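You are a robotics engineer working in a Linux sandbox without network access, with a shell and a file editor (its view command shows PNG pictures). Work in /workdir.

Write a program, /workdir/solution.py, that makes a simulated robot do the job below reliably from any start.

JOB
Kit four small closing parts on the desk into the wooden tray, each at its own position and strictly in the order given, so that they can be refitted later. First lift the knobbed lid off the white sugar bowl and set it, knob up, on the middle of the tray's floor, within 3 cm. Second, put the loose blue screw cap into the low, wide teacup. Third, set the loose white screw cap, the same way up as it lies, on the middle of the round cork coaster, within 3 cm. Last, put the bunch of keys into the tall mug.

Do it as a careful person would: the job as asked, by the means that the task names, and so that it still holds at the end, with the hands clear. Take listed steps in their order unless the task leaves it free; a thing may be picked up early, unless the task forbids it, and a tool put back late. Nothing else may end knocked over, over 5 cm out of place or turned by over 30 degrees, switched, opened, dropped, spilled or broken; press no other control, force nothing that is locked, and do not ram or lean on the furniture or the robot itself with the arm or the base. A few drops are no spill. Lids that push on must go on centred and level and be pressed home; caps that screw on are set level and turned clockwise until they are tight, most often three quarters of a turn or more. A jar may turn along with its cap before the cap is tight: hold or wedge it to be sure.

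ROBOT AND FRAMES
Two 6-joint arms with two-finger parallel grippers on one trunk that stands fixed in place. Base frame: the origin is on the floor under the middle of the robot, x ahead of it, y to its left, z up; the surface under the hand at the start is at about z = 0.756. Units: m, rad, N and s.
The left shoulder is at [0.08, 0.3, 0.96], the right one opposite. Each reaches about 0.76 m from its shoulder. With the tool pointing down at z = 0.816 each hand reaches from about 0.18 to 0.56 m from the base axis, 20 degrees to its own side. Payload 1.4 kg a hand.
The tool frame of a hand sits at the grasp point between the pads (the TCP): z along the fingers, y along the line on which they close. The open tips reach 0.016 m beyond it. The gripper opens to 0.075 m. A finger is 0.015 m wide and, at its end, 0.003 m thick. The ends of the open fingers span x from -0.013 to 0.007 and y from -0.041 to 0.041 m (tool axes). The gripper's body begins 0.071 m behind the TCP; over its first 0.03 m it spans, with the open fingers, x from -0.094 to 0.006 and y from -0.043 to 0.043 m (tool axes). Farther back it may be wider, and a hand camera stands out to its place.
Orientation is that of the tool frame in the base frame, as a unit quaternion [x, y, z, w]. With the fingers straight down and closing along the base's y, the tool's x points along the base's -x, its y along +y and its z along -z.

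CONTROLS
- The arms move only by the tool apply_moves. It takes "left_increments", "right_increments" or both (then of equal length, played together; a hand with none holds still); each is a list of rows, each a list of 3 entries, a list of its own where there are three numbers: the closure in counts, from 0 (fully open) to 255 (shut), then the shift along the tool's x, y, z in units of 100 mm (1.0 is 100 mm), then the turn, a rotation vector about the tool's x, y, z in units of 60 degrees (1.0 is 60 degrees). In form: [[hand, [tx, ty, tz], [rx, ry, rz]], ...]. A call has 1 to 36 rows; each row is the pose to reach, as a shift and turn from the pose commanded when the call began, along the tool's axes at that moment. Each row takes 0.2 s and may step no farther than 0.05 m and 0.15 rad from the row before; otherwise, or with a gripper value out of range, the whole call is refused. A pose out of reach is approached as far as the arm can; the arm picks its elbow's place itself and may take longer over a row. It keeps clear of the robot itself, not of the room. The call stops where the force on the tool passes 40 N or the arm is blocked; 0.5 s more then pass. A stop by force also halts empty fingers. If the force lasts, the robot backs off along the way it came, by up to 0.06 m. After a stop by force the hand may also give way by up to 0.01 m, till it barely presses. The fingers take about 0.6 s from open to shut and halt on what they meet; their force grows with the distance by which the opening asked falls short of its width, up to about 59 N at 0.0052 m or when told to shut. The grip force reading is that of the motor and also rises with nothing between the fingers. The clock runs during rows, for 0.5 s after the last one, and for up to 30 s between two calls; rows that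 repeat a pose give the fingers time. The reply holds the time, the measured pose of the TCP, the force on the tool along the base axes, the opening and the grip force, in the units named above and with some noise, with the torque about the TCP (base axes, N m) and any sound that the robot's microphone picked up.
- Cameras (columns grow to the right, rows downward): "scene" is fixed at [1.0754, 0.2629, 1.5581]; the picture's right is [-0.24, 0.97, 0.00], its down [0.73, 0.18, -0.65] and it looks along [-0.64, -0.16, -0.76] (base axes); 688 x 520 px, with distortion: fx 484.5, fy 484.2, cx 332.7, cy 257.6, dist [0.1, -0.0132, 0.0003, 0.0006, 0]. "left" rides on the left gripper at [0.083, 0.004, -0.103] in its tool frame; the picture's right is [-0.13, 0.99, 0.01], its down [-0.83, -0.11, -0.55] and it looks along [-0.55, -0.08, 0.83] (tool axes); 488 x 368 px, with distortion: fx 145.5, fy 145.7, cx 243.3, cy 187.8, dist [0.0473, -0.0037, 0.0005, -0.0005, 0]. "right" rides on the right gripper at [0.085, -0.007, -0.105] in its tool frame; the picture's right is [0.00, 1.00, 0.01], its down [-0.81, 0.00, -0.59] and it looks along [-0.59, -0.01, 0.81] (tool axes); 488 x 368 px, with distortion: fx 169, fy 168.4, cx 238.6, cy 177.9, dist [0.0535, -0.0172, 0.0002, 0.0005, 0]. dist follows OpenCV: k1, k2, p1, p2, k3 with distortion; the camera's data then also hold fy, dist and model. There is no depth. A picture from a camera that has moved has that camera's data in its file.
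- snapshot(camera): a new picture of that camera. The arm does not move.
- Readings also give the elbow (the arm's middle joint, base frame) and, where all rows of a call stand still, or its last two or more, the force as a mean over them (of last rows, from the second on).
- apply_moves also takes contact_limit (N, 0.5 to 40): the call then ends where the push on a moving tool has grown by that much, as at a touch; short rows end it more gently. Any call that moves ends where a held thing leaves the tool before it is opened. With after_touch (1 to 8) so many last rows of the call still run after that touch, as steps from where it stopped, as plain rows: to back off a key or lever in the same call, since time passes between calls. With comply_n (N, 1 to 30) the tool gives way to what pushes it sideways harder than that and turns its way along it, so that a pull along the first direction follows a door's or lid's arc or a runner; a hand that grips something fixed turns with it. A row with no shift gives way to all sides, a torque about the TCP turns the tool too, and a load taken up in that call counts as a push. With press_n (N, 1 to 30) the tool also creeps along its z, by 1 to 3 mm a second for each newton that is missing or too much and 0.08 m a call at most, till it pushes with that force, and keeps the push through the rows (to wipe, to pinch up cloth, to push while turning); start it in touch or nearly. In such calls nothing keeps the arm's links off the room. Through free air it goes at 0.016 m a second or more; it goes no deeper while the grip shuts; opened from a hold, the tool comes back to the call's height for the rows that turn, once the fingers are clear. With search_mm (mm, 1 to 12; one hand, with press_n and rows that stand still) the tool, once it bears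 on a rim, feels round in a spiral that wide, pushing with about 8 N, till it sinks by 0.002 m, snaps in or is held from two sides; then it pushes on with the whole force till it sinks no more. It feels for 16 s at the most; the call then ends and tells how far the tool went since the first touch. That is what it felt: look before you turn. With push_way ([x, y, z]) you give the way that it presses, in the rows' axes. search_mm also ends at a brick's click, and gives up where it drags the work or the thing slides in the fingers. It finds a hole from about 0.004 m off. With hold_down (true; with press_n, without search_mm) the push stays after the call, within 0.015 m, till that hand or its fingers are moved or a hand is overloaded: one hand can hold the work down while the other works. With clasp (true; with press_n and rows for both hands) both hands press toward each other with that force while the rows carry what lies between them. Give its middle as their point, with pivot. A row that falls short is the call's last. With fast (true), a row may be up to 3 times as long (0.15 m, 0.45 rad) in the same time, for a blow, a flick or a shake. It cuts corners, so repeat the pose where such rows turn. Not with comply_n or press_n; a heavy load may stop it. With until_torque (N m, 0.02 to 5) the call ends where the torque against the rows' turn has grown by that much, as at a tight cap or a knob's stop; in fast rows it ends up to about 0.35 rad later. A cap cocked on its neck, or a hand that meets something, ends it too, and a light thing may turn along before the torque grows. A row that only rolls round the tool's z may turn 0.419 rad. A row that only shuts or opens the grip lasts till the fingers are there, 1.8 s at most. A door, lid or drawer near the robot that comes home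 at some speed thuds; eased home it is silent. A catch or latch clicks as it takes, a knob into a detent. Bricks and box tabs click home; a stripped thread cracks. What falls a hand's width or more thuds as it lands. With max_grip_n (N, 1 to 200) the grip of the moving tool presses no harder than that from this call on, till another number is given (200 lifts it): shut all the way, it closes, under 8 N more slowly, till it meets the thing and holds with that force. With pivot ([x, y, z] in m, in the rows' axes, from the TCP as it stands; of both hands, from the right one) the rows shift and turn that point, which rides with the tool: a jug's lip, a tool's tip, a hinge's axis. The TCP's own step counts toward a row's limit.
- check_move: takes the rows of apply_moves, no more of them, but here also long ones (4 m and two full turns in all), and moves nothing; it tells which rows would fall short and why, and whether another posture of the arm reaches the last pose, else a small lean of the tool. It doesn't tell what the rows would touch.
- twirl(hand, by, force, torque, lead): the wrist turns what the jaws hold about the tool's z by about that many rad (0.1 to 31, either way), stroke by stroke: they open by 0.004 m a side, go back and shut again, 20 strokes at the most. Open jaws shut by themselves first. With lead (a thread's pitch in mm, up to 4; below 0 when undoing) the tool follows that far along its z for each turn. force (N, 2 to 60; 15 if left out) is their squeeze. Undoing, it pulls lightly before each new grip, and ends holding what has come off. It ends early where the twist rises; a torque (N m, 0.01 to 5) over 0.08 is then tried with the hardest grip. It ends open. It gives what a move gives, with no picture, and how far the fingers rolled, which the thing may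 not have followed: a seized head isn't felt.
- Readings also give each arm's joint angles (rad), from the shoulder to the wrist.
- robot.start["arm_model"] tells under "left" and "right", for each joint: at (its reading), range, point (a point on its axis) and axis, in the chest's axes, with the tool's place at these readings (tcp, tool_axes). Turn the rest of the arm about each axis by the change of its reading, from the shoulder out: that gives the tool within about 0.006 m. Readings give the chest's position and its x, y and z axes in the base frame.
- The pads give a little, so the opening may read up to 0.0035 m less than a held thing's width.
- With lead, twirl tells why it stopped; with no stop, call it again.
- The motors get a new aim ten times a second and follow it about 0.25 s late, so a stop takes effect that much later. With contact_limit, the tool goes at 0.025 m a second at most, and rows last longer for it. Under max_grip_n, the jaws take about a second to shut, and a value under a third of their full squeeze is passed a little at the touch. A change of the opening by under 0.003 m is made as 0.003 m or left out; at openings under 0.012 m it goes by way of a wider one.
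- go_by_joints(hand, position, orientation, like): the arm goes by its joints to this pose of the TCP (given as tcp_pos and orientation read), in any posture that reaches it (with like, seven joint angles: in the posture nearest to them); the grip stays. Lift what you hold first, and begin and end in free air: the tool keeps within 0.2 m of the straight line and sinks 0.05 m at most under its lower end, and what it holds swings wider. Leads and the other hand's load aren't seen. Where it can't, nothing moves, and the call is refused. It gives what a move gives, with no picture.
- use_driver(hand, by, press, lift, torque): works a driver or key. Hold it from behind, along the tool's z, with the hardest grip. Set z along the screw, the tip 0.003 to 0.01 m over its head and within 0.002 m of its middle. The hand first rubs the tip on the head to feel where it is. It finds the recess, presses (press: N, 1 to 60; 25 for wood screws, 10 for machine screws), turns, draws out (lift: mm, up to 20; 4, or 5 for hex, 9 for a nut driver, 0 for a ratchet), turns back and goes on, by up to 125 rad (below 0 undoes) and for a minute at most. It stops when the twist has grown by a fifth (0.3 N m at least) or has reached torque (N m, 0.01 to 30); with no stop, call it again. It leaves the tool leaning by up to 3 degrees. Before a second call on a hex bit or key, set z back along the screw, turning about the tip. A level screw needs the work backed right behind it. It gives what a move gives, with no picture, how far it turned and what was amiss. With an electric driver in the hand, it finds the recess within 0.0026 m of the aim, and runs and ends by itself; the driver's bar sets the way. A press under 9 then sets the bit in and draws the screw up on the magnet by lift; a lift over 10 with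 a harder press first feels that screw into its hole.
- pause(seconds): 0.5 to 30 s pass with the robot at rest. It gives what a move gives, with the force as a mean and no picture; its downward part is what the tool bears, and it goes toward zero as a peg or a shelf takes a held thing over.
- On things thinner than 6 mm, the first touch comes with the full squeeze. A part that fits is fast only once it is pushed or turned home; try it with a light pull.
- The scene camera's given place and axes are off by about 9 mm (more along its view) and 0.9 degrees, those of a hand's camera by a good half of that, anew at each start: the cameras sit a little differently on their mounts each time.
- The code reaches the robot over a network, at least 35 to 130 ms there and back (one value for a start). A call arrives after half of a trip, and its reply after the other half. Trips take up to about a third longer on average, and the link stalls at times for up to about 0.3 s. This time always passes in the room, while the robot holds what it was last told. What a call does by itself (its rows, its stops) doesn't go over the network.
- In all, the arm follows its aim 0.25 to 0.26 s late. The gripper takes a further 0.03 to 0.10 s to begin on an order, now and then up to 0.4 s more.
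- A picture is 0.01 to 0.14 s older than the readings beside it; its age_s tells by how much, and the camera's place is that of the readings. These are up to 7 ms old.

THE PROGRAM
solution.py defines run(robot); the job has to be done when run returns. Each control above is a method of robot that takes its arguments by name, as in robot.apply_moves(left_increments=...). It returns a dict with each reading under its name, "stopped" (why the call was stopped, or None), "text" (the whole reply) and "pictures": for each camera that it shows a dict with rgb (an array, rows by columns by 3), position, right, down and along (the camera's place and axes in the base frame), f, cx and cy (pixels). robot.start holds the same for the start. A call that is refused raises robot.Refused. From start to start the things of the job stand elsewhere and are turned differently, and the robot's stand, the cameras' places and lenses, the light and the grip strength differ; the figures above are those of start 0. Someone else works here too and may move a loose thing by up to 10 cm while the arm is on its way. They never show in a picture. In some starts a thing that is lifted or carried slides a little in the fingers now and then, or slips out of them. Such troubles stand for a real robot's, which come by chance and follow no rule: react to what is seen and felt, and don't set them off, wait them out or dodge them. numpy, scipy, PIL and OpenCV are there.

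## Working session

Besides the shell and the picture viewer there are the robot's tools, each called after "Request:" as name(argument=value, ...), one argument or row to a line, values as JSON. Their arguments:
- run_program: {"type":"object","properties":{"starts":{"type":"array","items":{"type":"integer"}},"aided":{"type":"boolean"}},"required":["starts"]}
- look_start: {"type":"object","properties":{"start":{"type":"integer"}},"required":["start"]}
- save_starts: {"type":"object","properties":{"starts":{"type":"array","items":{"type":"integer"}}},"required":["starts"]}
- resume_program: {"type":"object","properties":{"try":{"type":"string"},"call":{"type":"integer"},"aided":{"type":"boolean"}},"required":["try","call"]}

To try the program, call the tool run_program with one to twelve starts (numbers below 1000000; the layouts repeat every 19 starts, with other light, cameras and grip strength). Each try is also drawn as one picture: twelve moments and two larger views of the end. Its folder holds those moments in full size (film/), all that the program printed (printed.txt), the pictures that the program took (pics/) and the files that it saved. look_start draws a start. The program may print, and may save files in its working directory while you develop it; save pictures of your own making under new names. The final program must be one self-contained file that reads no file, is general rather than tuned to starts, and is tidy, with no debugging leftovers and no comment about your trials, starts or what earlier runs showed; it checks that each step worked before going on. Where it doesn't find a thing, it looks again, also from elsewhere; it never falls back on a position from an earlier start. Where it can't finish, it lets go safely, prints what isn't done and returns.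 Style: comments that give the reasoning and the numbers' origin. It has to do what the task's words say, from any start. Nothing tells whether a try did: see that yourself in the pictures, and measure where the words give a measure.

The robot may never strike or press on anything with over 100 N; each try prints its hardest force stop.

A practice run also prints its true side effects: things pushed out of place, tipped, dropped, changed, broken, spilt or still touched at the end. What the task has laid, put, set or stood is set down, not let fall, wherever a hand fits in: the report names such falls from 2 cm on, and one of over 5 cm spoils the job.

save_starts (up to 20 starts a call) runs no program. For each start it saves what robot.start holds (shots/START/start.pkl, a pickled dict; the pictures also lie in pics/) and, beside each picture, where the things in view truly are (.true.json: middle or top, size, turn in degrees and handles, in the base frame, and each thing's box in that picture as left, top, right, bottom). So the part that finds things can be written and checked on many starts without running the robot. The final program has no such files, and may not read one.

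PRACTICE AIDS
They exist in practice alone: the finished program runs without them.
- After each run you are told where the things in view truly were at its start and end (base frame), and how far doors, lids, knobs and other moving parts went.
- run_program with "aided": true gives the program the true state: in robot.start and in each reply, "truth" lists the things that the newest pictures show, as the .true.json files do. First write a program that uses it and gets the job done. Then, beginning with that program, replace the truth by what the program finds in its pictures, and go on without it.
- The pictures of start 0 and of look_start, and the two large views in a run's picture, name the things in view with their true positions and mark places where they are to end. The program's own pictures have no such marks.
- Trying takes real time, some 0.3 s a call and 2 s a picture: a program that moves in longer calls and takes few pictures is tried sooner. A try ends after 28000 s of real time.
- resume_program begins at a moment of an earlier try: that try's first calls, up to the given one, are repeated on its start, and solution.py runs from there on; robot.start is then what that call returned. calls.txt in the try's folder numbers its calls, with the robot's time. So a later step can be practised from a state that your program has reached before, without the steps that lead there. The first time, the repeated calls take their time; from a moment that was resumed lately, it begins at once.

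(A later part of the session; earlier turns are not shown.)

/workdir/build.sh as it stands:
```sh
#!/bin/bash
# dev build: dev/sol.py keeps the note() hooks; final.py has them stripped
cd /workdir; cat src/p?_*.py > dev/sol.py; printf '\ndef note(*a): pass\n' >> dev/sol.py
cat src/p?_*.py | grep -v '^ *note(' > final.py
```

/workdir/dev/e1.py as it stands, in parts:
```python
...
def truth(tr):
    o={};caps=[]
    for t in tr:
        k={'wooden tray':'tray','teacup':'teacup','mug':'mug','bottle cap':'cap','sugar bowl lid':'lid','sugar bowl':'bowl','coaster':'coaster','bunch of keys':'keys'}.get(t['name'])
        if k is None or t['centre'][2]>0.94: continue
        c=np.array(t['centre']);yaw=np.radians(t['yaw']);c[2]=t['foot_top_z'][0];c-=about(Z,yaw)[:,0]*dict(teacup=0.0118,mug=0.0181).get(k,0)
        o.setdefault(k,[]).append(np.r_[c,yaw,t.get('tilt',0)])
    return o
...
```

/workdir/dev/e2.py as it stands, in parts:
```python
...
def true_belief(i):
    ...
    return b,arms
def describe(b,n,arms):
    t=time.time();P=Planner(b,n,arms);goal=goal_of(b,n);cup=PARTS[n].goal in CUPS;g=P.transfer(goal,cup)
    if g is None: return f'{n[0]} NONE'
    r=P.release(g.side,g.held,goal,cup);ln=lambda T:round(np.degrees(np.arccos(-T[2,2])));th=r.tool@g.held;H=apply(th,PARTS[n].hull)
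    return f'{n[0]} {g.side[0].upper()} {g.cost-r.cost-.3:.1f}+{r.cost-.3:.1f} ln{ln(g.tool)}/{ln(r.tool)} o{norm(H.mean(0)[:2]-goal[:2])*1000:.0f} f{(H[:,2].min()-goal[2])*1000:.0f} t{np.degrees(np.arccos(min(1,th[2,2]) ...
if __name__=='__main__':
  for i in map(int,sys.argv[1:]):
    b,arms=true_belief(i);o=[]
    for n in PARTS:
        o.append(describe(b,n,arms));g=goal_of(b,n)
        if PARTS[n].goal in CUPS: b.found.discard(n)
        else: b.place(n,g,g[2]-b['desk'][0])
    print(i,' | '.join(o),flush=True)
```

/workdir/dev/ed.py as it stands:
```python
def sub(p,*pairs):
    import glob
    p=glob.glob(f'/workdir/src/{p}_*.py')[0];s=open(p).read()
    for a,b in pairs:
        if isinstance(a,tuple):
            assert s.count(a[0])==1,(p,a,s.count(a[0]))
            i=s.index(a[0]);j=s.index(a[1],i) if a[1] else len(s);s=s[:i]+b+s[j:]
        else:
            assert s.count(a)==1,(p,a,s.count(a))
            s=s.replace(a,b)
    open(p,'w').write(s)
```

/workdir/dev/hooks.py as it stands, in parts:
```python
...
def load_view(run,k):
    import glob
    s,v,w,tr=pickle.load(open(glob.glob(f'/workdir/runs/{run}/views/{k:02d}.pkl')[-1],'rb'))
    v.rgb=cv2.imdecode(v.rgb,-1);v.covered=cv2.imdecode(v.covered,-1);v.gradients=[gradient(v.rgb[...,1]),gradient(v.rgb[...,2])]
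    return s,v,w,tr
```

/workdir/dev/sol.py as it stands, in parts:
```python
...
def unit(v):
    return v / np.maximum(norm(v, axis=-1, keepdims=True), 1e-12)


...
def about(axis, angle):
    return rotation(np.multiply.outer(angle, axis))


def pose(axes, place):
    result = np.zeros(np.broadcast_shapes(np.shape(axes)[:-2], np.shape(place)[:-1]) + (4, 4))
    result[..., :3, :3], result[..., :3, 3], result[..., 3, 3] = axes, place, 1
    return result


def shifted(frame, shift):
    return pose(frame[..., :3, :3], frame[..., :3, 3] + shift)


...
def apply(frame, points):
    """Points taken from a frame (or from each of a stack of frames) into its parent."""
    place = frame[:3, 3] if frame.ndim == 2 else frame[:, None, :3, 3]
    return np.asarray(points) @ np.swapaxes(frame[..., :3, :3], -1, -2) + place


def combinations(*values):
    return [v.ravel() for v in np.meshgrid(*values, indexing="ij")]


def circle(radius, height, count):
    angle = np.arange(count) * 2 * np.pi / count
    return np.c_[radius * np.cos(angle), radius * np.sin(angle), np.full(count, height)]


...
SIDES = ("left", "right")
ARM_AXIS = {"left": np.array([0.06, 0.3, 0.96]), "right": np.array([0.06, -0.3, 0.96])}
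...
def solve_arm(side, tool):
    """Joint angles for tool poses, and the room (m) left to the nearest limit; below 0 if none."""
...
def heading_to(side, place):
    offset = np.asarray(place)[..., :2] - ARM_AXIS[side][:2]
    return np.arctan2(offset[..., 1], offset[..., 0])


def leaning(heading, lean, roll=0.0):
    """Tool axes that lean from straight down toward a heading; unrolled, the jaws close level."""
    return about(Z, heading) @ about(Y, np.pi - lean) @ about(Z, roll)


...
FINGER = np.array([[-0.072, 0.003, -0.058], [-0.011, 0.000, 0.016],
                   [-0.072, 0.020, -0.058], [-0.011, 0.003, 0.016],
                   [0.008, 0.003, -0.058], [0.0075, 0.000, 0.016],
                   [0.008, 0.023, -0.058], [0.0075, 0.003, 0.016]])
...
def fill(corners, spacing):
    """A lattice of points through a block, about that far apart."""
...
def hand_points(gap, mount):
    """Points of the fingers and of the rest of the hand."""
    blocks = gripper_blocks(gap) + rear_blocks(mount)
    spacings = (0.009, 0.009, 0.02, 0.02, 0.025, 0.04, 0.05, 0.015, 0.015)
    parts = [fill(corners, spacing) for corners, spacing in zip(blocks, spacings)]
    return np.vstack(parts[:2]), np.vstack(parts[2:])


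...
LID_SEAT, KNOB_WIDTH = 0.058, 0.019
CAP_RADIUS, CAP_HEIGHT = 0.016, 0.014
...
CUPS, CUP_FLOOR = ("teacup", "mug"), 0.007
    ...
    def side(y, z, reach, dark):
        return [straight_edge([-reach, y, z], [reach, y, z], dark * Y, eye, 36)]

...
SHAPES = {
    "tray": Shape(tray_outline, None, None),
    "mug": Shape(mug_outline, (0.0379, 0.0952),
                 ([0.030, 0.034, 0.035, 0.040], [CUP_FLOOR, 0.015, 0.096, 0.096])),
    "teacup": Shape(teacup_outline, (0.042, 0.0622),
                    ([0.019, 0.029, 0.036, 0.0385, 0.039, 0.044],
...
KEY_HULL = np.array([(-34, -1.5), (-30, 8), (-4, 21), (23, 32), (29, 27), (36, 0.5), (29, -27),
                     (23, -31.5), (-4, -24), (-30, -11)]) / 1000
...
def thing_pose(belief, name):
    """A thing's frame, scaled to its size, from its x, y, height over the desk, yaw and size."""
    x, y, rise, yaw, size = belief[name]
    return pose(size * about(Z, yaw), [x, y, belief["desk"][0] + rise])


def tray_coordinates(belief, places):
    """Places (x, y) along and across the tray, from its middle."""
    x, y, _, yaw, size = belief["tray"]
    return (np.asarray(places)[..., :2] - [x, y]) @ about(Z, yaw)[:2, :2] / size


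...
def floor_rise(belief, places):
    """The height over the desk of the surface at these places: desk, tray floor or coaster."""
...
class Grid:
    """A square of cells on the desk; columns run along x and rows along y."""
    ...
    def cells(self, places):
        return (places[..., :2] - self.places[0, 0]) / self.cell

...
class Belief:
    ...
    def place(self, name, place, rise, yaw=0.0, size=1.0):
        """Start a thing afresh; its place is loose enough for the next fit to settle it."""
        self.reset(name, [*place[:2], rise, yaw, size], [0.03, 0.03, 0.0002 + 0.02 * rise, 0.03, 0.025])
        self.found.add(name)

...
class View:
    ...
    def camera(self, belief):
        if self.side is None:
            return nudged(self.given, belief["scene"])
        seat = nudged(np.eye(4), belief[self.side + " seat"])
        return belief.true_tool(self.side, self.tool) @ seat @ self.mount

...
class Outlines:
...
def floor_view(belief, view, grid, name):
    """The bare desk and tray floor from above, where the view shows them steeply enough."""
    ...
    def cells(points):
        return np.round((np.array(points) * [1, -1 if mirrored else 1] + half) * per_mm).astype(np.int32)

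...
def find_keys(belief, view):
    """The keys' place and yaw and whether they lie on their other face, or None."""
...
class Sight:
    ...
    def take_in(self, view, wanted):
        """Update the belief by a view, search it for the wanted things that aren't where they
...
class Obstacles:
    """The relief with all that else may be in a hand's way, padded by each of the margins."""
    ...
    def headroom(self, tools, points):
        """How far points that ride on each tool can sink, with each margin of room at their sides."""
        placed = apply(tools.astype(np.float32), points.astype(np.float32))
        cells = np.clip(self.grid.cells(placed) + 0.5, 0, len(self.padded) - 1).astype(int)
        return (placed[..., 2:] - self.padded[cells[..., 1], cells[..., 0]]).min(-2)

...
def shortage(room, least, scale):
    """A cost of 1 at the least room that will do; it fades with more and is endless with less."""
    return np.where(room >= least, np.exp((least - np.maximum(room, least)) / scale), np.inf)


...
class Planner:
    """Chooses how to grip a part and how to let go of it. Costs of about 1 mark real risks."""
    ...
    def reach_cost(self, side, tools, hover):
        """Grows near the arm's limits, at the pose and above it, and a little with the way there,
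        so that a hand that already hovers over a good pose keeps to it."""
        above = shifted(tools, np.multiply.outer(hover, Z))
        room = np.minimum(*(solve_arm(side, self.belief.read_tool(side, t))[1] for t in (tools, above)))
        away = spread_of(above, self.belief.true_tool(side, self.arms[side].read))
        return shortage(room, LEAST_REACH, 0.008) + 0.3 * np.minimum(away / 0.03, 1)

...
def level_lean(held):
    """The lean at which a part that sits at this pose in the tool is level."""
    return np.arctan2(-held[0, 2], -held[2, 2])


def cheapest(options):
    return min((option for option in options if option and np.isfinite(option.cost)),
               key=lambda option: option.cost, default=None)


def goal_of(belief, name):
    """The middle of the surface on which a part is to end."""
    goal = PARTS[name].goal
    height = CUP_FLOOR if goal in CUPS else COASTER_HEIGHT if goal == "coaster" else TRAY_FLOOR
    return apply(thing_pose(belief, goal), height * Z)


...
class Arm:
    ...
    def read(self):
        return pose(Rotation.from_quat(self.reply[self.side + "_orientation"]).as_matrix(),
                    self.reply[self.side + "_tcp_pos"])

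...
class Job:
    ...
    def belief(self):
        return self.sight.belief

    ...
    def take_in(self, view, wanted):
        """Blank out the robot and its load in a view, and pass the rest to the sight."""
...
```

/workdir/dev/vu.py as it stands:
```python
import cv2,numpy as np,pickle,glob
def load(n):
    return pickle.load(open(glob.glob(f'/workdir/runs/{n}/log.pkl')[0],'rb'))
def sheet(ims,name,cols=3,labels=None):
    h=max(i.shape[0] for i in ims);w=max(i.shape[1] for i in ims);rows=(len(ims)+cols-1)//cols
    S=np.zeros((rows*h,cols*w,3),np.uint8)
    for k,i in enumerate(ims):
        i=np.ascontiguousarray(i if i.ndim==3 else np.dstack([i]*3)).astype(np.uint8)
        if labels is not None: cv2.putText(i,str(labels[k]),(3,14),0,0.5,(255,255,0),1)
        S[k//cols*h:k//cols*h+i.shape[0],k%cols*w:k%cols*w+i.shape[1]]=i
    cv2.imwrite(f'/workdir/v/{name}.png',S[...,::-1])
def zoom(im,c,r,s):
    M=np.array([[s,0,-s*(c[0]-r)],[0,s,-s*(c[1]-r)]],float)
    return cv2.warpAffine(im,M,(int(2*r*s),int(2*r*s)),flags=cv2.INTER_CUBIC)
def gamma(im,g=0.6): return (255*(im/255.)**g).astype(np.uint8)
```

View /workdir/start0/pics/000_scene.png

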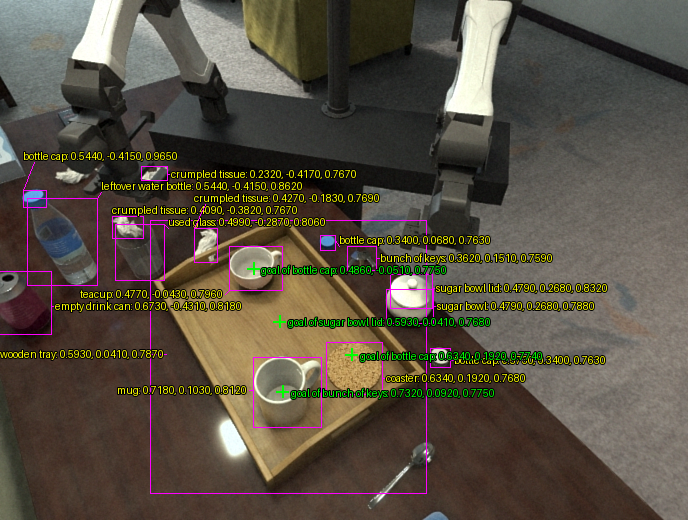

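```bash
cd /workdir; cp -r src src_bak1; ls runs | tail -30; ls runs/008_start1; grep -il "fall\|fell" runs/*/*.txt | head; cat runs/008_start1/printed.txt; cd dev; python3 - <<'E'
from e2 import *
for i in range(19):
    b,arms=true_belief(i)
    d=lambda n:'/'.join(f'{norm(b[n][:2]-ARM_AXIS[s][:2])*100:.0f}' for s in SIDES)
    print(i,' '.join(f'{n[:5]} {d(n)}' for n in('lid','tray','blue cap','teacup','white cap','coaster','keys','mug')),(tray_coordinates(b,b['keys'])*1000).round(),(tray_coordinates(b,b['bowl'])*1000).round())
E
```

```text
002_start0
003_start1
003_start19
004_start19
005_start0
006_start21
006_start22
006_start23
006_start25
006_start26
006_start27
006_start29
006_start31
006_start33
007_start0
008_start0
008_start1
008_start2
008_start7
009_start2
010_start15
011_start5
calls.txt
film
film.png
log.txt
pics
printed.txt
solution.py
views
runs/002_start0/printed.txt
Setback: the right arm was stopped: stopped in row 1 (right hand): the force on the tool passed its limit at 40 N (the readings are from after the stop); the commanded pose is now the measured one.
All four parts are kitted.
0 lid 42/71 tray 59/63 blue  36/46 teacu 55/49 white 51/82 coast 58/76 keys 34/54 mug 70/78 [  73. -245.] [ -92. -237.]
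1 lid 49/43 tray 65/67 blue  74/51 teacu 77/69 white 36/44 coast 49/58 keys 64/45 mug 57/72 [  44. -238.] [-109. -222.]
2 lid 48/58 tray 72/70 blue  63/45 teacu 77/64 white 44/67 coast 60/72 keys 54/51 mug 74/83 [  16. -215.] [ -98. -218.]
3 lid 49/44 tray 64/67 blue  72/51 teacu 76/69 white 36/46 coast 48/59 keys 60/44 mug 56/73 [  23. -239.] [ -93. -218.]
4 lid 44/69 tray 61/62 blue  35/46 teacu 56/48 white 54/82 coast 60/75 keys 38/60 mug 72/76 [   6. -248.] [ -88. -232.]
5 lid 42/71 tray 59/64 blue  34/48 teacu 54/50 white 50/84 coast 57/77 keys 34/56 mug 69/79 [  62. -242.] [ -92. -223.]
6 lid 46/40 tray 60/65 blue  70/49 teacu 73/66 white 34/44 coast 45/57 keys 62/44 mug 53/71 [  68. -227.] [ -89. -239.]
7 lid 48/67 tray 66/62 blue  43/43 teacu 62/48 white 57/79 coast 65/74 keys 43/57 mug 77/77 [  16. -242.] [ -87. -231.]
8 lid 49/64 tray 67/57 blue  42/40 teacu 62/43 white 57/77 coast 65/69 keys 44/54 mug 77/72 [   6. -232.] [ -94. -231.]
9 lid 47/64 tray 63/56 blue  39/41 teacu 59/42 white 54/77 coast 62/69 keys 41/55 mug 74/70 [   6. -232.] [ -93. -222.]
10 lid 44/45 tray 58/68 blue  68/53 teacu 70/70 white 31/45 coast 42/60 keys 55/45 mug 50/74 [  20. -244.] [ -89. -225.]
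11 lid 47/39 tray 60/63 blue  70/47 teacu 73/65 white 34/41 coast 45/56 keys 61/42 mug 52/70 [  49. -240.] [ -93. -235.]
12 lid 46/75 tray 61/67 blue  37/50 teacu 57/53 white 55/87 coast 61/79 keys 36/57 mug 73/82 [  68. -242.] [-109. -235.]
13 lid 47/68 tray 64/61 blue  41/43 teacu 60/47 white 57/81 coast 63/73 keys 42/58 mug 75/75 [   5. -238.] [ -94. -228.]
14 lid 52/67 tray 68/60 blue  42/42 teacu 63/46 white 58/78 coast 66/71 keys 44/52 mug 78/74 [  40. -232.] [-109. -217.]
15 lid 43/68 tray 60/59 blue  37/43 teacu 56/45 white 54/80 coast 60/72 keys 34/55 mug 72/74 [  40. -263.] [-100. -244.]
16 lid 45/68 tray 62/61 blue  39/43 teacu 58/47 white 52/81 coast 60/73 keys 36/55 mug 73/76 [  31. -256.] [ -97. -219.]
17 lid 41/70 tray 59/63 blue  36/44 teacu 56/49 white 49/81 coast 58/74 keys 35/53 mug 70/77 [  65. -233.] [-107. -243.]
18 lid 41/67 tray 59/59 blue  34/43 teacu 55/45 white 51/79 coast 58/72 keys 38/55 mug 70/74 [  35. -215.] [ -90. -240.]
```

```bash
cd /workdir/dev; python3 - <<'E'
from ed import sub
sub('p5',(('# goal: where it belongs.','class Obstacles'),'''# goal:    where it belongs, and slack: how far from the goal's middle it may be set.
# hull:    its lowest outer points.
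# pinches: spots (x, y) by which it can be held, each with the pads' direction if that isn't free.
# width:   how wide it is there, and spare: how much wider the jaws may be on the way down.
# band:    the heights from the fingertips up to the top of what they pinch.
# force:   the squeeze; thin caps give under a hard one.
Part = namedtuple("Part", "goal slack hull pinches width spare band force")
CAP_HULL = np.vstack([circle(CAP_RADIUS, 0, 12), circle(CAP_RADIUS, CAP_HEIGHT, 12)])
LID_HULL = np.vstack([circle(0.039, 0.006, 24), circle(0.031, 0, 24)])
MIDDLE = [((0, 0), None)]
# Only the two upper blades have parallel edges that stand clear of the desk; on the stepped heads
# the fingers would climb. Either blade can be taken from both ends.
BLADES = [(spot, angle + end) for end in (0, np.pi)
          for spot, angle in (((0.025, 0.0005), 0), ((0.019, 0.0245), np.radians(35)))]
PARTS = {
    "lid": Part("tray", 0.02, LID_HULL, MIDDLE, KNOB_WIDTH, 0.018, (0.022, 0.037), 40),
    "blue cap": Part("teacup", 0.016, CAP_HULL, MIDDLE, 0.032, 0.018, (0.002, CAP_HEIGHT), 22),
    "white cap": Part("coaster", 0.018, CAP_HULL, MIDDLE, 0.032, 0.018, (0.002, CAP_HEIGHT), 22),
    "keys": Part("mug", 0.009, KEY_HULL, BLADES, 0.008, 0.011, (-0.001, 0.003), 30),
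}
HOVER = 0.045        # how high over its grip or release the hand stops to look
LOOK_GAP = 0.05      # wide enough for the camera to see a whole part between the fingers
LET_GO = 0.005       # how much wider than a part the jaws open to free it
LEAST_REACH = 0.003  # room to the arm's limits that a pose needs, for the last corrections
STOPOVER_COST = 1.0  # what setting a part down on the way has to save
MARGINS = np.array([0.002, 0.004, 0.006, 0.010, 0.016])

# A way to hold a part with level jaws: the tool leans toward the angle, in the part's frame.
Hold = namedtuple("Hold", "side spot angle lean")
Grip = namedtuple("Grip", "cost hold tool gap")
Release = namedtuple("Release", "cost tool hover")


'''),
(('    def grips(self','    def release('),'''    def try_hold(self, hold, places, yaws):
        """Costs, tool poses and openings for taking or leaving the part at these places and yaws."""
        part, size = self.part, self.belief[self.name][4]
        pad = fill(FINGER, 0.002) * [1, 0, 1] @ leaning(0, hold.lean).T
        lowest = pad[:, 2].min()
        pinch = [pad[pad[:, 2] < lowest + np.ptp(part.band), 0].mean(), 0, lowest]
        headings = yaws + hold.angle
        spots = places + size * about(Z, yaws) @ [*hold.spot, part.band[0]]
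        tools = pose(leaning(headings, hold.lean), spots - about(Z, headings) @ pinch)
        # A leaning finger stands on its corner, so the lower the part, the less of it the pad meets.
        costs = (self.reach_cost(hold.side, tools, HOVER) + hold.lean ** 2 * 0.008 / np.ptp(part.band)
                 + 0.1 * (1 - np.cos(headings - heading_to(hold.side, places))))
        gaps = np.full(len(tools), size * part.width + part.spare)
        if (near := np.isfinite(costs)).any():
            mount, clearance = self.arms[hold.side].mount, self.obstacles.clearance

            def tightness(tools, gap):
                fingers, rest = hand_points(gap, mount)
                return (shortage(clearance(tools, fingers, touching=True), 0.002, 0.002)
                        + shortage(clearance(tools, rest), 0.004, 0.004))

            least = size * part.width + 0.010
            wide, narrow = tightness(tools[near], gaps[0]), tightness(tools[near], least) + 0.3
            costs[near] += np.minimum(wide, narrow) + tightness(shifted(tools[near], HOVER * Z), LOOK_GAP)
            gaps[near] = np.where(narrow < wide, least, gaps[near])
        return costs, tools, gaps

    def grip(self, hold):
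        """That hold on the part as it lies, from the best side if its angle is free; or None."""
        turns = np.radians(np.arange(-180, 180, 6)) if hold.angle is None else np.array([hold.angle])
        costs, tools, gaps = self.try_hold(hold._replace(angle=0), thing_pose(self.belief, self.name)[:3, 3],
                                           self.belief[self.name][3] + turns)
        best = costs.argmin()
        return cheapest([Grip(costs[best], hold._replace(angle=turns[best]), tools[best], gaps[best])])

'''),
(('    def release(','def level_lean'),'''    def release(self, side, held):
        """The best pose in which to let go at the goal, with the part at pose held in the tool."""
        part, obstacles = self.part, self.obstacles
        goal, in_cup = goal_of(self.belief, self.name), part.goal in CUPS
        leans = np.radians(np.arange(0, 86, 4)) if in_cup else level_lean(held) + np.radians([0, -3, 3, -6, 6])
        if self.name == "keys":
            # Lying flat they span the mug, so they go in steeply and with their narrow end first.
            leans = leans[(leaning(0, leans) @ unit(held[:3, 0]))[:, 2] > 0.55]
        turn, lean = combinations(np.radians(np.arange(-60, 61, 15 if in_cup else 7.5)), leans)
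        if len(lean) == 0:
            return None
        axes = leaning(heading_to(side, goal) + turn, lean)
        offsets = np.vstack([np.zeros(3), circle(0.4, 0, 6), circle(0.7, 0, 8), circle(1, 0, 8)])
        offsets = part.slack * offsets @ about(Z, heading_to(side, goal)).T
        hull = apply(held, part.hull)
        tools = pose(axes, goal + 0.02 * Z - axes @ hull.mean(0))
        near, offset = combinations(np.flatnonzero(solve_arm(side, tools)[1] > -0.03), range(len(offsets)))
        if len(near) == 0:
            return None
        tools = shifted(tools[near], offsets[offset])
        # Lower each pose until the part, the opened fingers or the rest of the hand would touch.
        fingers, rest = hand_points(part.width + LET_GO, self.arms[side].mount)
        margin = 2 if self.name == "keys" else 0   # the keys' seat in the fingers is less certain
        sink = np.minimum(obstacles.headroom(tools, np.vstack([hull, fingers]))[:, margin],
                          obstacles.headroom(tools, rest)[:, 2] - MARGINS[2] - 1e-4)
        tools = shifted(tools, -sink[:, None] * Z)
        heights = apply(tools, hull)[..., 2] - goal[2]
        tilt = np.arccos(np.clip(tools[:, 2, :3] @ unit(held[:3, 2]), -1, 1))
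        hover = np.full(len(tools), HOVER)
        if in_cup:
            hover = np.maximum(SHAPES[part.goal].rim[1] + 0.012 - heights.min(1), 0.02)
        if self.name == "keys":
            cost = (heights.mean(1) - 0.06) / 0.03 + (np.maximum(np.radians(65) - tilt, 0) / 0.35) ** 2
        else:
            fall = (heights.mean(1) - part.hull[:, 2].mean()) / (0.02 if in_cup else 0.006)
            cost = np.where(in_cup | (fall < 2.5), fall ** 2, np.inf) + (tilt / (1.5 if in_cup else 0.2)) ** 2
        cost += (self.reach_cost(side, tools, hover) + 0.1 * turn[near] ** 2
                 + shortage(obstacles.clearance(tools, rest), 0.004, 0.004)
                 + (0.3 if in_cup else 0.8) * (norm(offsets[offset], axis=-1) / part.slack) ** 2)
        best = cost.argmin()
        return cheapest([Release(cost[best], tools[best], hover[best])])

    def free_places(self):
        """The part's own place, and the bare ones in the tray and in the row of parts before it."""
        front = np.sign(tray_coordinates(self.belief, (0, 0))[1])
        along, across = combinations(np.linspace(-0.15, 0.15, 7), front * np.array([0.03, 0.09, 0.23]))
        places = apply(thing_pose(self.belief, "tray"), np.c_[along, across, 0 * along])
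        places[:, 2] += floor_rise(self.belief, places)
        footprint = np.vstack([circle(radius, 0, 16) for radius in (0.012, 0.036)])
        bare = self.obstacles.headroom(pose(np.eye(3), places), footprint)[:, -1] > -0.002
        return np.vstack([thing_pose(self.belief, self.name)[:3, 3], places[bare]])

    def transfer(self):
        """The grip that, with all that follows, costs least; None if there is none.

        With it comes a stopover if no one grip does well at both ends: the tool pose at which to
        set the part down, turned or nearer, for a better grip or for the other hand.
        """
        holds = [Hold(side, spot, angle, lean) for side in SIDES for spot, angle in self.part.pinches
                 for lean in np.radians(np.arange(0, 61, 5))]
        thing = thing_pose(self.belief, self.name)

        @functools.cache
        def release_cost(hold):
            tool = self.try_hold(hold._replace(angle=hold.angle or 0), thing[:3, 3], self.belief[self.name][3:4])[1][0]
            release = self.release(hold.side, inv(tool) @ thing)
            return release.cost if release else np.inf

        grips = {hold: grip for hold in holds if (grip := self.grip(hold))}
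        direct = cheapest(grip._replace(cost=grip.cost + release_cost(hold)) for hold, grip in grips.items())
        if not grips or direct and direct.cost < 3:
            return direct, None
        places, yaws = self.free_places(), np.radians(np.arange(0, 360, 15))
        stands = np.repeat(places, len(yaws), 0), np.tile(yaws, len(places))
        tried = {hold: self.try_hold(hold._replace(angle=hold.angle or 0), *stands) for hold in holds}
        onward = np.min([tried[hold][0] + release_cost(hold) for hold in holds], 0).reshape(len(places), -1)
        if self.part.pinches is MIDDLE:
            onward[:] = onward.min(1, keepdims=True)
        options = []
        for hold, grip in grips.items():
            costs = grip.cost + tried[hold][0] + onward.ravel() + STOPOVER_COST
            options.append((costs.min(), grip, tried[hold][1][costs.argmin()]))
        cost, grip, stopover = min(options, key=lambda option: option[0])
        return (grip._replace(cost=cost), stopover) if cost < (direct.cost if direct else np.inf) else (direct, None)


'''))
sub('p1',('import copy\n','import copy\nimport functools\n'))
sub('p2',(('KEY_HULL = ','# How each material'),'''KEY_HULL = np.pad([(-34, -1.5), (-30, 8), (-17, 15), (-4, 21), (5, 24.5), (14, 28), (23, 32), (29, 27),
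                   (36, 0.5), (29, -27), (23, -31.5), (14, -29), (5, -26.5), (-4, -24), (-17, -18),
                   (-30, -11)], ((0, 0), (0, 1))) / 1000
'''))
E
cd /workdir; ./build.sh; cd dev; python3 - <<'E'
s=open('e2.py').read()
i=s.index('def describe');
s=s[:i]+'''def describe(b,n,arms):
    t=time.time();P=Planner(b,n,arms);goal=goal_of(b,n);g,stop=P.transfer();pre=''
    if g is None: return f'{n[0]} NONE'
    ln=lambda T:round(np.degrees(np.arccos(np.clip(-T[2,2],-1,1))))
    held=inv(g.tool)@thing_pose(b,n)
    if stop is not None:
        th=stop@held;pre=f'[{g.hold.side[0].upper()} {g.cost:.1f} ln{ln(g.tool)} to {(tray_coordinates(b,th[:3,3])*100).round()}] '
        b=copy.deepcopy(b);b.place(n,th[:3,3],th[2,3]-b['desk'][0],np.arctan2(th[1,0],th[0,0]));P=Planner(b,n,arms);g,stop=P.transfer()
        if stop is not None: return pre+' AGAIN'
        held=inv(g.tool)@thing_pose(b,n)
    r=P.release(g.hold.side,held);th=r.tool@held;H=apply(th,PARTS[n].hull)
    return f'{n[0]} {pre}{g.hold.side[0].upper()}{round(np.degrees(g.hold.angle)) if n=="keys" else ""} {g.cost-r.cost-.3:.1f}+{r.cost-.3:.1f} ln{ln(g.tool)}/{ln(r.tool)} o{norm(H.mean(0)[:2]-goal[:2])*1000:.0f} f{(H[:,2].min()-goal[2])*1000:.0f} t{np.degrees(np.arccos(min(1,th[2,2]))):.0f} {time.time()-t:.0f}s'
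if __name__=='__main__':
  for i in map(int,sys.argv[2:]):
    b,arms=true_belief(i);o=[]
    for n in PARTS:
        if sys.argv[1]=='k':
            if n=='keys':
                for yaw in range(0,360,90): b.mean[b.slots[n][3]]=np.radians(yaw+i*20);o.append(describe(b,n,arms))
        else: o.append(describe(b,n,arms))
        g=goal_of(b,n)
        if PARTS[n].goal in CUPS: b.found.discard(n)
        else: b.place(n,g,g[2]-b['desk'][0])
    print(i,' | '.join(o),flush=True)
'''
open('e2.py','w').write(s)
E
export OMP_NUM_THREADS=1 OPENBLAS_NUM_THREADS=1; (python3 e2.py a 0 1 2 7 > /tmp/a.txt 2>&1 &  python3 e2.py k 0 1 2 7 > /tmp/b.txt 2>&1; wait); cat /tmp/a.txt /tmp/b.txt
```

```text
0 l L 0.3+0.1 ln35/35 o0 f0 t0 2s | b R 0.1+0.4 ln10/16 o0 f11 t6 9s | w L 0.3+0.1 ln30/30 o0 f0 t0 2s | k L0 0.1+0.4 ln0/76 o0 f35 t76 2s
1 l L 0.5+0.2 ln50/50 o8 f-0 t0 2s | b R 0.4+3.8 ln40/52 o6 f33 t12 3s | w L 0.1+0.1 ln15/15 o0 f-0 t0 4s | k R0 0.2+0.6 ln10/72 o0 f39 t62 2s
2 l L 0.6+2.3 ln55/58 o20 f0 t3 1s | b R 0.3+1.8 ln30/44 o11 f20 t14 3s | w L 0.4+0.1 ln35/35 o0 f0 t0 1s | k L0 0.9+1.4 ln25/80 o4 f57 t55 1s
7 l R 0.6+1.0 ln55/55 o8 f-0 t0 2s | b R 0.1+0.4 ln10/16 o0 f11 t6 7s | w L 0.5+0.7 ln45/51 o7 f0 t6 1s | k L35 0.4+1.6 ln0/84 o4 f58 t84 1s
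0 k L0 0.1+0.4 ln0/76 o0 f35 t76 2s | k L0 0.3+0.4 ln0/76 o0 f35 t76 1s | k L35 0.3+1.0 ln0/76 o0 f58 t76 1s | k L0 0.2+0.4 ln0/76 o0 f35 t76 2s
1 k R0 0.2+0.6 ln10/72 o0 f39 t62 2s | k R0 0.3+0.6 ln10/72 o0 f39 t62 1s | k [R 3.3 ln0 to [ -1. -27.]] R0 0.4+0.7 ln20/80 o0 f40 t60 7s | k R0 0.3+0.6 ln10/72 o0 f39 t62 2s
2 k L35 0.8+1.3 ln10/80 o0 f65 t70 1s | k [R 4.0 ln15 to [  3. -27.]] L0 0.3+0.7 ln0/76 o4 f35 t76 4s | [R 3.8 ln15 to [  6. -22.]]  AGAIN | k L35 0.6+1.5 ln25/84 o0 f67 t59 1s
7 k [L 4.4 ln0 to [ 20. -23.]] L0 0.2+1.6 ln0/84 o6 f50 t84 4s | k L0 0.2+1.6 ln0/84 o6 f50 t84 1s | k L0 0.1+1.6 ln0/84 o6 f50 t84 1s | k L35 0.4+1.6 ln0/84 o4 f58 t84 1s
```

```bash
cd /workdir/dev; python3 - <<'E'
from ed import sub
sub('p5',(('        leans = np.radians(np.arange(0, 86, 4))','        offsets = np.vstack'),'''        leans = np.arange(0, 86, 4) if in_cup else np.degrees(level_lean(held)) + np.arange(-6, 7, 3)
        turn, lean, roll = np.radians(combinations(np.arange(-60, 61, 15 if in_cup else 7.5), leans,
                                                   (-30, -15, 0, 15, 30) if self.name == "keys" else 0))
        axes = leaning(heading_to(side, goal) + turn, lean, roll)
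'''),
('''        near, offset = combinations(np.flatnonzero(solve_arm(side, tools)[1] > -0.03), range(len(offsets)))
''','''        possible = solve_arm(side, tools)[1] > -0.03
        if self.name == "keys":
            # Lying flat they span the mug, so they go in steeply and with their narrow end first.
            possible &= axes[:, 2] @ unit(held[:3, 0]) > 0.65
        near, offset = combinations(np.flatnonzero(possible), range(len(offsets)))
'''),
('0.1 * turn[near] ** 2','0.1 * (turn ** 2 + roll ** 2)[near]'),
('goal + 0.02 * Z - axes @ hull.mean(0))','goal + (0.07 if self.name == "keys" else 0.02) * Z - axes @ hull.mean(0))'))
E
cd /workdir; ./build.sh; cd dev; export OMP_NUM_THREADS=1 OPENBLAS_NUM_THREADS=1; sed -i "s/return pre+' AGAIN'/return pre+f' AGAIN {g.cost:.1f}'/" e2.py; (python3 e2.py k 2 3 4 8 10 > /tmp/a.txt 2>&1 &  python3 e2.py k 0 7 12 13 14 > /tmp/b.txt 2>&1; wait); cat /tmp/a.txt /tmp/b.txt
```

```text
2 k L35 0.6+1.2 ln10/76 o4 f58 t66 1s | k [R 4.0 ln15 to [  3. -27.]] L0 0.3+0.7 ln0/76 o4 f35 t76 7s | [R 3.8 ln15 to [  6. -22.]]  AGAIN 3.6 | k L35 0.5+1.4 ln25/80 o0 f58 t56 1s
3 k R0 0.2+0.5 ln0/76 o0 f35 t76 4s | k [R 3.2 ln5 to [  6. -27.]] R0 0.2+0.5 ln5/76 o0 f36 t71 16s | k R35 -0.1+1.1 ln0/80 o0 f57 t80 2s | k R0 0.2+0.5 ln0/76 o0 f35 t76 5s
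4 k L0 1.0+0.7 ln15/72 o0 f41 t57 3s | k [L 4.0 ln25 to [ 12. -28.]] L0 0.2+0.4 ln0/72 o0 f35 t72 16s | k L0 0.2+0.4 ln0/72 o0 f35 t72 5s | k L35 0.4+1.3 ln25/84 o0 f67 t59 3s
8 k R0 0.8+0.4 ln0/72 o0 f35 t72 2s | k L0 0.2+1.6 ln0/84 o6 f50 t84 2s | k L0 0.3+1.6 ln5/84 o6 f51 t79 3s | k R35 0.4+1.1 ln20/80 o4 f57 t61 2s
10 k [R 3.5 ln5 to [  4. -29.]] R35 -0.1+1.1 ln0/76 o0 f58 t76 16s | k R35 -0.1+1.1 ln5/76 o0 f58 t71 3s | k R0 0.2+0.8 ln15/80 o4 f48 t66 6s | k R0 0.6+0.9 ln20/80 o4 f50 t61 2s
0 k L0 0.1+0.4 ln0/76 o0 f35 t76 6s | k L0 0.3+0.4 ln0/76 o0 f35 t76 4s | k L35 0.1+1.0 ln0/76 o0 f58 t76 2s | k L0 0.2+0.4 ln0/76 o0 f35 t76 6s
7 k [L 3.9 ln0 to [ 11. -26.]] R35 -0.2+1.6 ln0/80 o4 f57 t80 9s | k L35 0.1+1.5 ln0/80 o6 f57 t80 2s | k L0 0.1+1.5 ln0/84 o6 f50 t84 2s | k L35 0.2+1.5 ln0/80 o6 f57 t80 2s
12 k L0 0.2+0.5 ln0/72 o0 f35 t72 5s | k L0 0.1+0.5 ln0/72 o0 f35 t72 5s | k L0 0.2+0.5 ln10/76 o4 f37 t66 4s | k [L 3.2 ln0 to [  7. -28.]] L0 0.2+0.5 ln0/72 o0 f35 t72 11s
13 k L0 0.2+1.1 ln0/80 o4 f51 t80 3s | k L0 0.6+1.1 ln5/80 o4 f44 t75 3s | k L0 0.8+1.3 ln20/84 o4 f55 t65 2s | k [L 4.0 ln5 to [ 11. -26.]] R35 -0.2+1.3 ln5/76 o4 f58 t71 12s
14 k L35 0.1+2.2 ln5/80 o9 f64 t76 2s | k R35 0.2+1.1 ln20/80 o4 f57 t61 3s | k R35 0.0+1.2 ln0/76 o0 f58 t76 3s | k L35 0.2+2.2 ln0/80 o9 f65 t80 1s
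```

```bash
cd /workdir/dev; export OMP_NUM_THREADS=1; python3 - <<'E'
from e2 import *
b,arms=true_belief(2)
for n in list(PARTS)[:3]:
    g=goal_of(b,n)
    if PARTS[n].goal in CUPS: b.found.discard(n)
    else: b.place(n,g,g[2]-b['desk'][0])
n='keys';b.mean[b.slots[n][3]]=np.radians(220)
P=Planner(b,n,arms);g,stop=P.transfer();print(g.cost,g.hold,b[n]);held=inv(g.tool)@thing_pose(b,n);th=stop@held
b.place(n,th[:3,3],th[2,3]-b['desk'][0],np.arctan2(th[1,0],th[0,0]));print(b[n]);P=Planner(b,n,arms)
for s in SIDES:
  for sp,a in BLADES[:2]:
    for l in range(0,61,5):
        g=P.grip(Hold(s,sp,a,np.radians(l)))
        if g: r=P.release(s,inv(g.tool)@thing_pose(b,n));print(s,round(a,1),l,g.cost,r and r.cost)
E
```

```text
3.782051677475718 Hold(side='right', spot=(0.019, 0.0245), angle=np.float64(3.7524578917878086), lean=np.float64(0.2617993877991494)) [ 0.5 -0.   0.   3.8  1. ]
[ 0.5 -0.1  0.  -2.6  1. ]
```

```bash
cd /workdir/dev; python3 - <<'E'
from ed import sub
sub('p5',(('        turns = np.radians(np.arange(-180, 180, 6))','\n    def release('),'''        angles = np.radians(np.arange(-180, 180, 6)) if hold.angle is None else np.array([hold.angle])
        costs, tools, gaps = self.try_hold(hold._replace(angle=angles), self.thing[:3, 3], self.belief[self.name][3])
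        best = costs.argmin()
        return cheapest([Grip(costs[best], hold._replace(angle=angles[best]), tools[best], gaps[best])])
'''),
('''        self.obstacles = Obstacles(belief, without=[name])
''','''        self.obstacles = Obstacles(belief, without=[name])
        self.thing = thing_pose(belief, name)
'''),
('''        thing = thing_pose(self.belief, self.name)

        @functools''','''
        @functools'''),
('''hold.angle or 0), thing[:3, 3], self.belief[self.name][3:4])[1][0]
            release = self.release(hold.side, inv(tool) @ thing)''','''hold.angle or 0), self.thing[:3, 3], self.belief[self.name][3:4])[1][0]
            release = self.release(hold.side, inv(tool) @ self.thing)'''),
('np.vstack([thing_pose(self.belief, self.name)[:3, 3], places[bare]])','np.vstack([self.thing[:3, 3], places[bare]])'))
E
cd /workdir; ./build.sh; cd dev; export OMP_NUM_THREADS=1 OPENBLAS_NUM_THREADS=1; (python3 e2.py k 2 3 4 8 10 > /tmp/a.txt 2>&1 &  python3 e2.py k 0 7 12 13 14 > /tmp/b.txt 2>&1; wait); cat /tmp/a.txt /tmp/b.txt
```

```text
2 k [R 4.7 ln20 to [ -0. -23.]] L0 0.5+1.1 ln20/76 o4 f42 t56 8s | k [R 3.6 ln10 to [ -0. -23.]] L0 0.3+0.7 ln0/76 o4 f35 t76 7s | k [R 3.6 ln10 to [  0. -23.]] L0 0.3+0.7 ln0/76 o4 f35 t76 7s | k L35 1.0+1.4 ln30/84 o4 f55 t59 1s
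3 k R0 0.2+0.5 ln0/76 o0 f35 t76 4s | k [R 3.1 ln0 to [ 10. -23.]] R0 0.2+0.5 ln0/76 o0 f35 t76 17s | k R35 0.2+0.8 ln0/80 o4 f46 t80 2s | k R0 0.2+0.5 ln0/76 o0 f35 t76 5s
4 k L0 1.0+0.7 ln15/72 o0 f41 t57 3s | k [L 3.2 ln10 to [ 15. -23.]] L0 0.2+0.4 ln0/72 o0 f35 t72 16s | k L0 0.2+0.4 ln0/72 o0 f35 t72 5s | k L0 0.8+1.0 ln25/84 o0 f57 t60 2s
8 k R0 0.8+0.4 ln0/72 o0 f35 t72 2s | k L0 0.2+1.6 ln0/84 o6 f50 t84 2s | k L0 0.3+1.6 ln5/84 o6 f51 t79 2s | k R35 1.1+1.0 ln25/80 o4 f51 t56 2s
10 k [R 3.5 ln0 to [  5. -23.]] R35 0.2+0.8 ln0/80 o4 f46 t80 16s | k R35 0.2+0.8 ln5/80 o4 f47 t75 3s | k R35 0.2+0.8 ln5/80 o4 f47 t75 4s | k R0 0.6+0.9 ln20/80 o4 f50 t61 2s
0 k L0 0.1+0.4 ln0/76 o0 f35 t76 7s | k L0 0.3+0.4 ln0/76 o0 f35 t76 4s | k L35 0.3+0.8 ln0/80 o4 f46 t80 2s | k L0 0.2+0.4 ln0/76 o0 f35 t76 6s
7 k [L 3.8 ln5 to [ 15. -23.]] R35 0.1+1.2 ln0/80 o6 f48 t80 9s | k L35 0.2+1.5 ln0/80 o6 f48 t80 2s | k L0 0.1+1.5 ln0/84 o6 f50 t84 2s | k L35 0.4+1.5 ln0/80 o6 f48 t80 2s
12 k L0 0.2+0.5 ln0/72 o0 f35 t72 5s | k L0 0.1+0.5 ln0/72 o0 f35 t72 5s | k L0 0.2+0.5 ln10/76 o4 f37 t66 5s | k [L 3.2 ln0 to [ 10. -23.]] L0 0.2+0.5 ln0/72 o0 f35 t72 11s
13 k L0 0.2+1.1 ln0/80 o4 f51 t80 4s | k L0 0.6+1.1 ln5/80 o4 f44 t75 3s | k L0 0.8+1.3 ln20/84 o4 f55 t65 2s | k [L 3.6 ln5 to [ 15. -23.]] R35 0.1+0.9 ln5/80 o4 f47 t75 13s
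14 k L0 0.2+2.2 ln0/84 o9 f50 t84 7s | k R0 0.6+0.9 ln20/80 o4 f50 t61 3s | k R0 0.6+1.1 ln25/84 o4 f51 t60 3s | k L35 0.2+2.1 ln0/84 o6 f48 t84 1s
```

```bash
cd /workdir/dev; python3 - <<'E'
from ed import sub
sub('p4',('''def match_keys(belief, view, grid, yaws, sides):
    """The best correlation of the keys' look with the view: score, place, yaw and mirroring."""
    rgb, shown = floor_view(belief, view, grid, "keys")
''','''def small_blue_patches(rgb, cell):
    """Where blue shows in patches that are no larger than the keys."""
    blue = (rgb[..., 2] + 12.0 > 1.16 * (rgb[..., 0] + 12.0)).astype(np.uint8)
    _, labels, stats, _ = cv2.connectedComponentsWithStats(blue)
    return blue * (stats[labels, cv2.CC_STAT_AREA] * cell ** 2 < 0.05 ** 2)


def match_keys(belief, view, grid, yaws):
    """The best correlation of the keys' look, either face up, with the view: score, place, yaw."""
    rgb, shown = floor_view(belief, view, grid, "keys")
'''),
('''    best = (-1,)
    for yaw, mirrored in itertools.product(yaws, sides):''','''    # The blue cover on one key tells them from other shiny things; at least 5 x 5 mm of it show.
    cover = cv2.filter2D(small_blue_patches(rgb, grid.cell) * shown, cv2.CV_32F, window) * grid.cell ** 2
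    best = (-1,)
    for yaw, mirrored in itertools.product(yaws, (False, True)):'''),
('(cool + grey + bright) / 3)\n','(cool + grey + bright) / 3) * (cover > 0.005 ** 2)\n'),
('grid.places[cell], yaw, mirrored\n','grid.places[cell], yaw\n'),
('''    """The keys' place and yaw and whether they lie on their other face, or None."""''','''    """The keys' place and yaw, or None."""'''),
('''        _, place, yaw, _ = match_keys(belief, view, grid, np.radians(np.arange(0, 360, 12)), (False, True))
        score, *found = match_keys(belief, view, Grid(place, 0.07, 0.001),
                                   yaw + np.radians(np.arange(-12, 13, 2)), (False, True))''','''        _, place, yaw = match_keys(belief, view, grid, np.radians(np.arange(0, 360, 12)))
        score, *found = match_keys(belief, view, Grid(place, 0.07, 0.001), yaw + np.radians(np.arange(-12, 13, 2)))'''),
('score > 0.63','score > 0.5'),
('        self.keys_mirrored = False\n',''),
('place, yaw, self.keys_mirrored = keys','place, yaw = keys'))
E
cd /workdir; ./build.sh; cd dev; cat > e3.py <<'E'
# keys finder on stored views: score at the true place and best score elsewhere
import sys,glob,os
from hooks import *
from e1 import truth
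for run in sys.argv[1:]:
  o=[]
  for f in sorted(glob.glob(f'/workdir/runs/{run}/views/*.pkl')):
    k=int(os.path.basename(f)[:-4]);s,v,w,tr=load_view(run,k)
    if 'tray' not in s.belief.found: continue
    if v.side is None and k%3: continue
    s.take_in(v,set());N=[];sol.note=lambda *a:N.append(a);b=s.belief;b.found.discard('keys');find_keys(b,v);sc,(p,y)=N[-1][1:]
    T=truth(tr or []).get('keys');d=norm(T[0][:2]-p) if T else 9
    if sc>0.35: o.append(f'{k}{(v.side or "s")[0]}:{sc:.2f}'+('' if d<0.025 else '?' if d>5 else '!!'))
  print(run,' '.join(o),flush=True)
E
export OMP_NUM_THREADS=1; (python3 e3.py 008_start0 008_start1 008_start2 > /tmp/a.txt 2>&1 &  (python3 e3.py 008_start7 010_start15; python3 e1.py $(seq 0 19) | sed 's/ blue.*keys/ keys/; s/ lid .*|/ |/' ) > /tmp/b.txt 2>&1; wait); cat /tmp/a.txt /tmp/b.txt
```

```text
008_start0 2l:0.83 9s:0.78 11r:0.48 12r:0.47!! 13r:0.74 15r:0.64 18s:0.78 24s:0.79 27l:0.78 33s:0.35!!
008_start1 2l:0.62 3l:0.64 4l:0.74 9s:0.78 12r:0.72 15r:0.57 18s:0.78 24s:0.78 27r:0.75 30r:0.72
008_start2 3l:0.77 4l:0.75 6l:0.60 9s:0.77 11r:0.77 18s:0.77? 24s:0.78 27l:0.69 30l:0.69 33l:0.67 36l:0.70 39l:0.70 42l:0.75
008_start7 3r:0.73 4r:0.76 9s:0.70 14r:0.63 15s:0.70 17l:0.80 18l:0.78 19l:0.58!! 24s:0.69 27l:0.69 30l:0.68 32l:0.59!! 33r:0.54!! 36r:0.58? 38l:0.60? 39r:0.53!! 42r:0.60? 44l:0.60? 45r:0.54!! 48r:0.57? 50l:0.61? 51r:0.54!! 54r:0.58?
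010_start15 2l:0.74 3l:0.75 4l:0.47 6l:0.57 8l:0.46 9l:0.46 10l:0.46 11l:0.46 12r:0.38!! 13r:0.41!! 14r:0.49 15r:0.47 16l:0.47 18l:0.47 19l:0.48 22r:0.44 24s:0.51 29r:0.42 36r:0.45 39l:0.48 45s:0.44!! 58l:0.38? 66s:0.43?
0 5s miss set() keys 1.7 kyaw 3.0 | c0.83 k0.79 m0.72 t0.76 l0.72 b0.72 w0.73
1 5s miss set() keys 3.6 kyaw 2.0 | c0.89 k0.77 m0.76 t0.75 l0.74 b0.71 w0.72
2 5s miss set() keys 3.1 kyaw 2.0 | c0.90 k0.76 m0.80 t0.74 l0.77 b0.71 w0.73
3 5s miss set() keys 2.9 kyaw 1.0 | c0.94 k0.74 m0.81 t0.79 l0.79 b0.73 w0.73
4 5s miss {'keys'} blue 3.2 bowl 2.8 coas 1.5 | c0.84 k0.34 m0.61 t0.69 l0.70 b0.72 w0.73
5 5s miss set() keys 1.6 kyaw 2.0 | c0.90 k0.78 m0.63 t0.76 l0.66 b0.73 w0.72
6 5s miss set() keys 1.7 kyaw -1.0 | c0.86 k0.79 m0.70 t0.70 l0.71 b0.63 w0.71
7 5s miss set() keys 3.7 kyaw -3.0 | c0.85 k0.68 m0.66 t0.72 l0.76 b0.73 w0.72
8 5s miss set() keys 0.1 kyaw 0.0 | c0.92 k0.73 m0.77 t0.77 l0.73 b0.70 w0.71
9 5s miss set() keys 2.6 kyaw -1.0 | c0.93 k0.73 m0.72 t0.77 l0.75 b0.72 w0.73
10 5s miss set() keys 1.9 kyaw 3.0 | c0.96 k0.77 m0.79 t0.73 l0.74 b0.72 w0.73
11 5s miss set() keys 1.0 kyaw 1.0 | c0.93 k0.80 m0.81 t0.80 l0.75 b0.72 w0.72
12 5s miss set() keys 3.2 kyaw 1.0 | c0.75 k0.78 m0.81 t0.81 l0.77 b0.73 w0.73
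13 5s miss {'keys'} blue 0.4 bowl 1.0 coas 0.9 | c0.93 k0.00 m0.67 t0.76 l0.74 b0.72 w0.73
14 5s miss set() keys 0.8 kyaw 2.0 | c0.89 k0.79 m0.66 t0.76 l0.74 b0.73 w0.72
15 5s miss set() keys 1.9 kyaw -2.0 | c0.93 k0.71 m0.76 t0.75 l0.74 b0.73 w0.72
16 5s miss set() keys 0.9 kyaw 2.0 | c0.97 k0.77 m0.70 t0.74 l0.73 b0.71 w0.73
17 5s miss set() keys 2.1 kyaw 4.0 | c0.97 k0.77 m0.77 t0.75 l0.66 b0.73 w0.73
18 5s miss set() keys 3.2 kyaw 0.0 | c0.92 k0.71 m0.65 t0.75 l0.72 b0.73 w0.72
19 5s miss set() keys 2.2 kyaw 3.0 | c0.93 k0.80 m0.77 t0.70 l0.65 b0.72 w0.73
```

```bash
cd /workdir/dev; cat > e4.py <<'E'
import sys
from hooks import *
from vu import *
ims=[];L=[]
for a in sys.argv[1:]:
    run,ks=a.split(':')
    for k in map(int,ks.split(',')):
        s,v,w,tr=load_view(run,k);s.take_in(v,set());N=[];sol.note=lambda *a:N.append(a);b=s.belief;b.found.discard('keys');find_keys(b,v);sc,(p,y)=N[-1][1:]
        g=Grid(p,0.07,0.0006);rgb,sh=floor_view(b,v,g,'keys');rgb=gamma(rgb,0.7)
        cs,_=cv2.findContours(sh.astype(np.uint8),cv2.RETR_LIST,cv2.CHAIN_APPROX_SIMPLE);cv2.drawContours(rgb,cs,-1,(200,0,200),1)
        for q in g.cells(np.r_[p,0]+KEY_HULL@about(Z,y).T): cv2.circle(rgb,q.astype(int).tolist(),1,(0,255,0),-1)
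        e=v.camera(b)[:3,3]-np.r_[p,b['desk']]
        ims.append(rgb);L.append(f'{k} {sc:.2f} d{norm(e):.2f} s{unit(e)[2]:.2f}')
sheet(ims,'a',5,L)
E
python3 e4.py 008_start7:19,32,33,36,38 010_start15:4,6,8,14,18,22,24,39 008_start0:11,12
```

```text
(no output)
```

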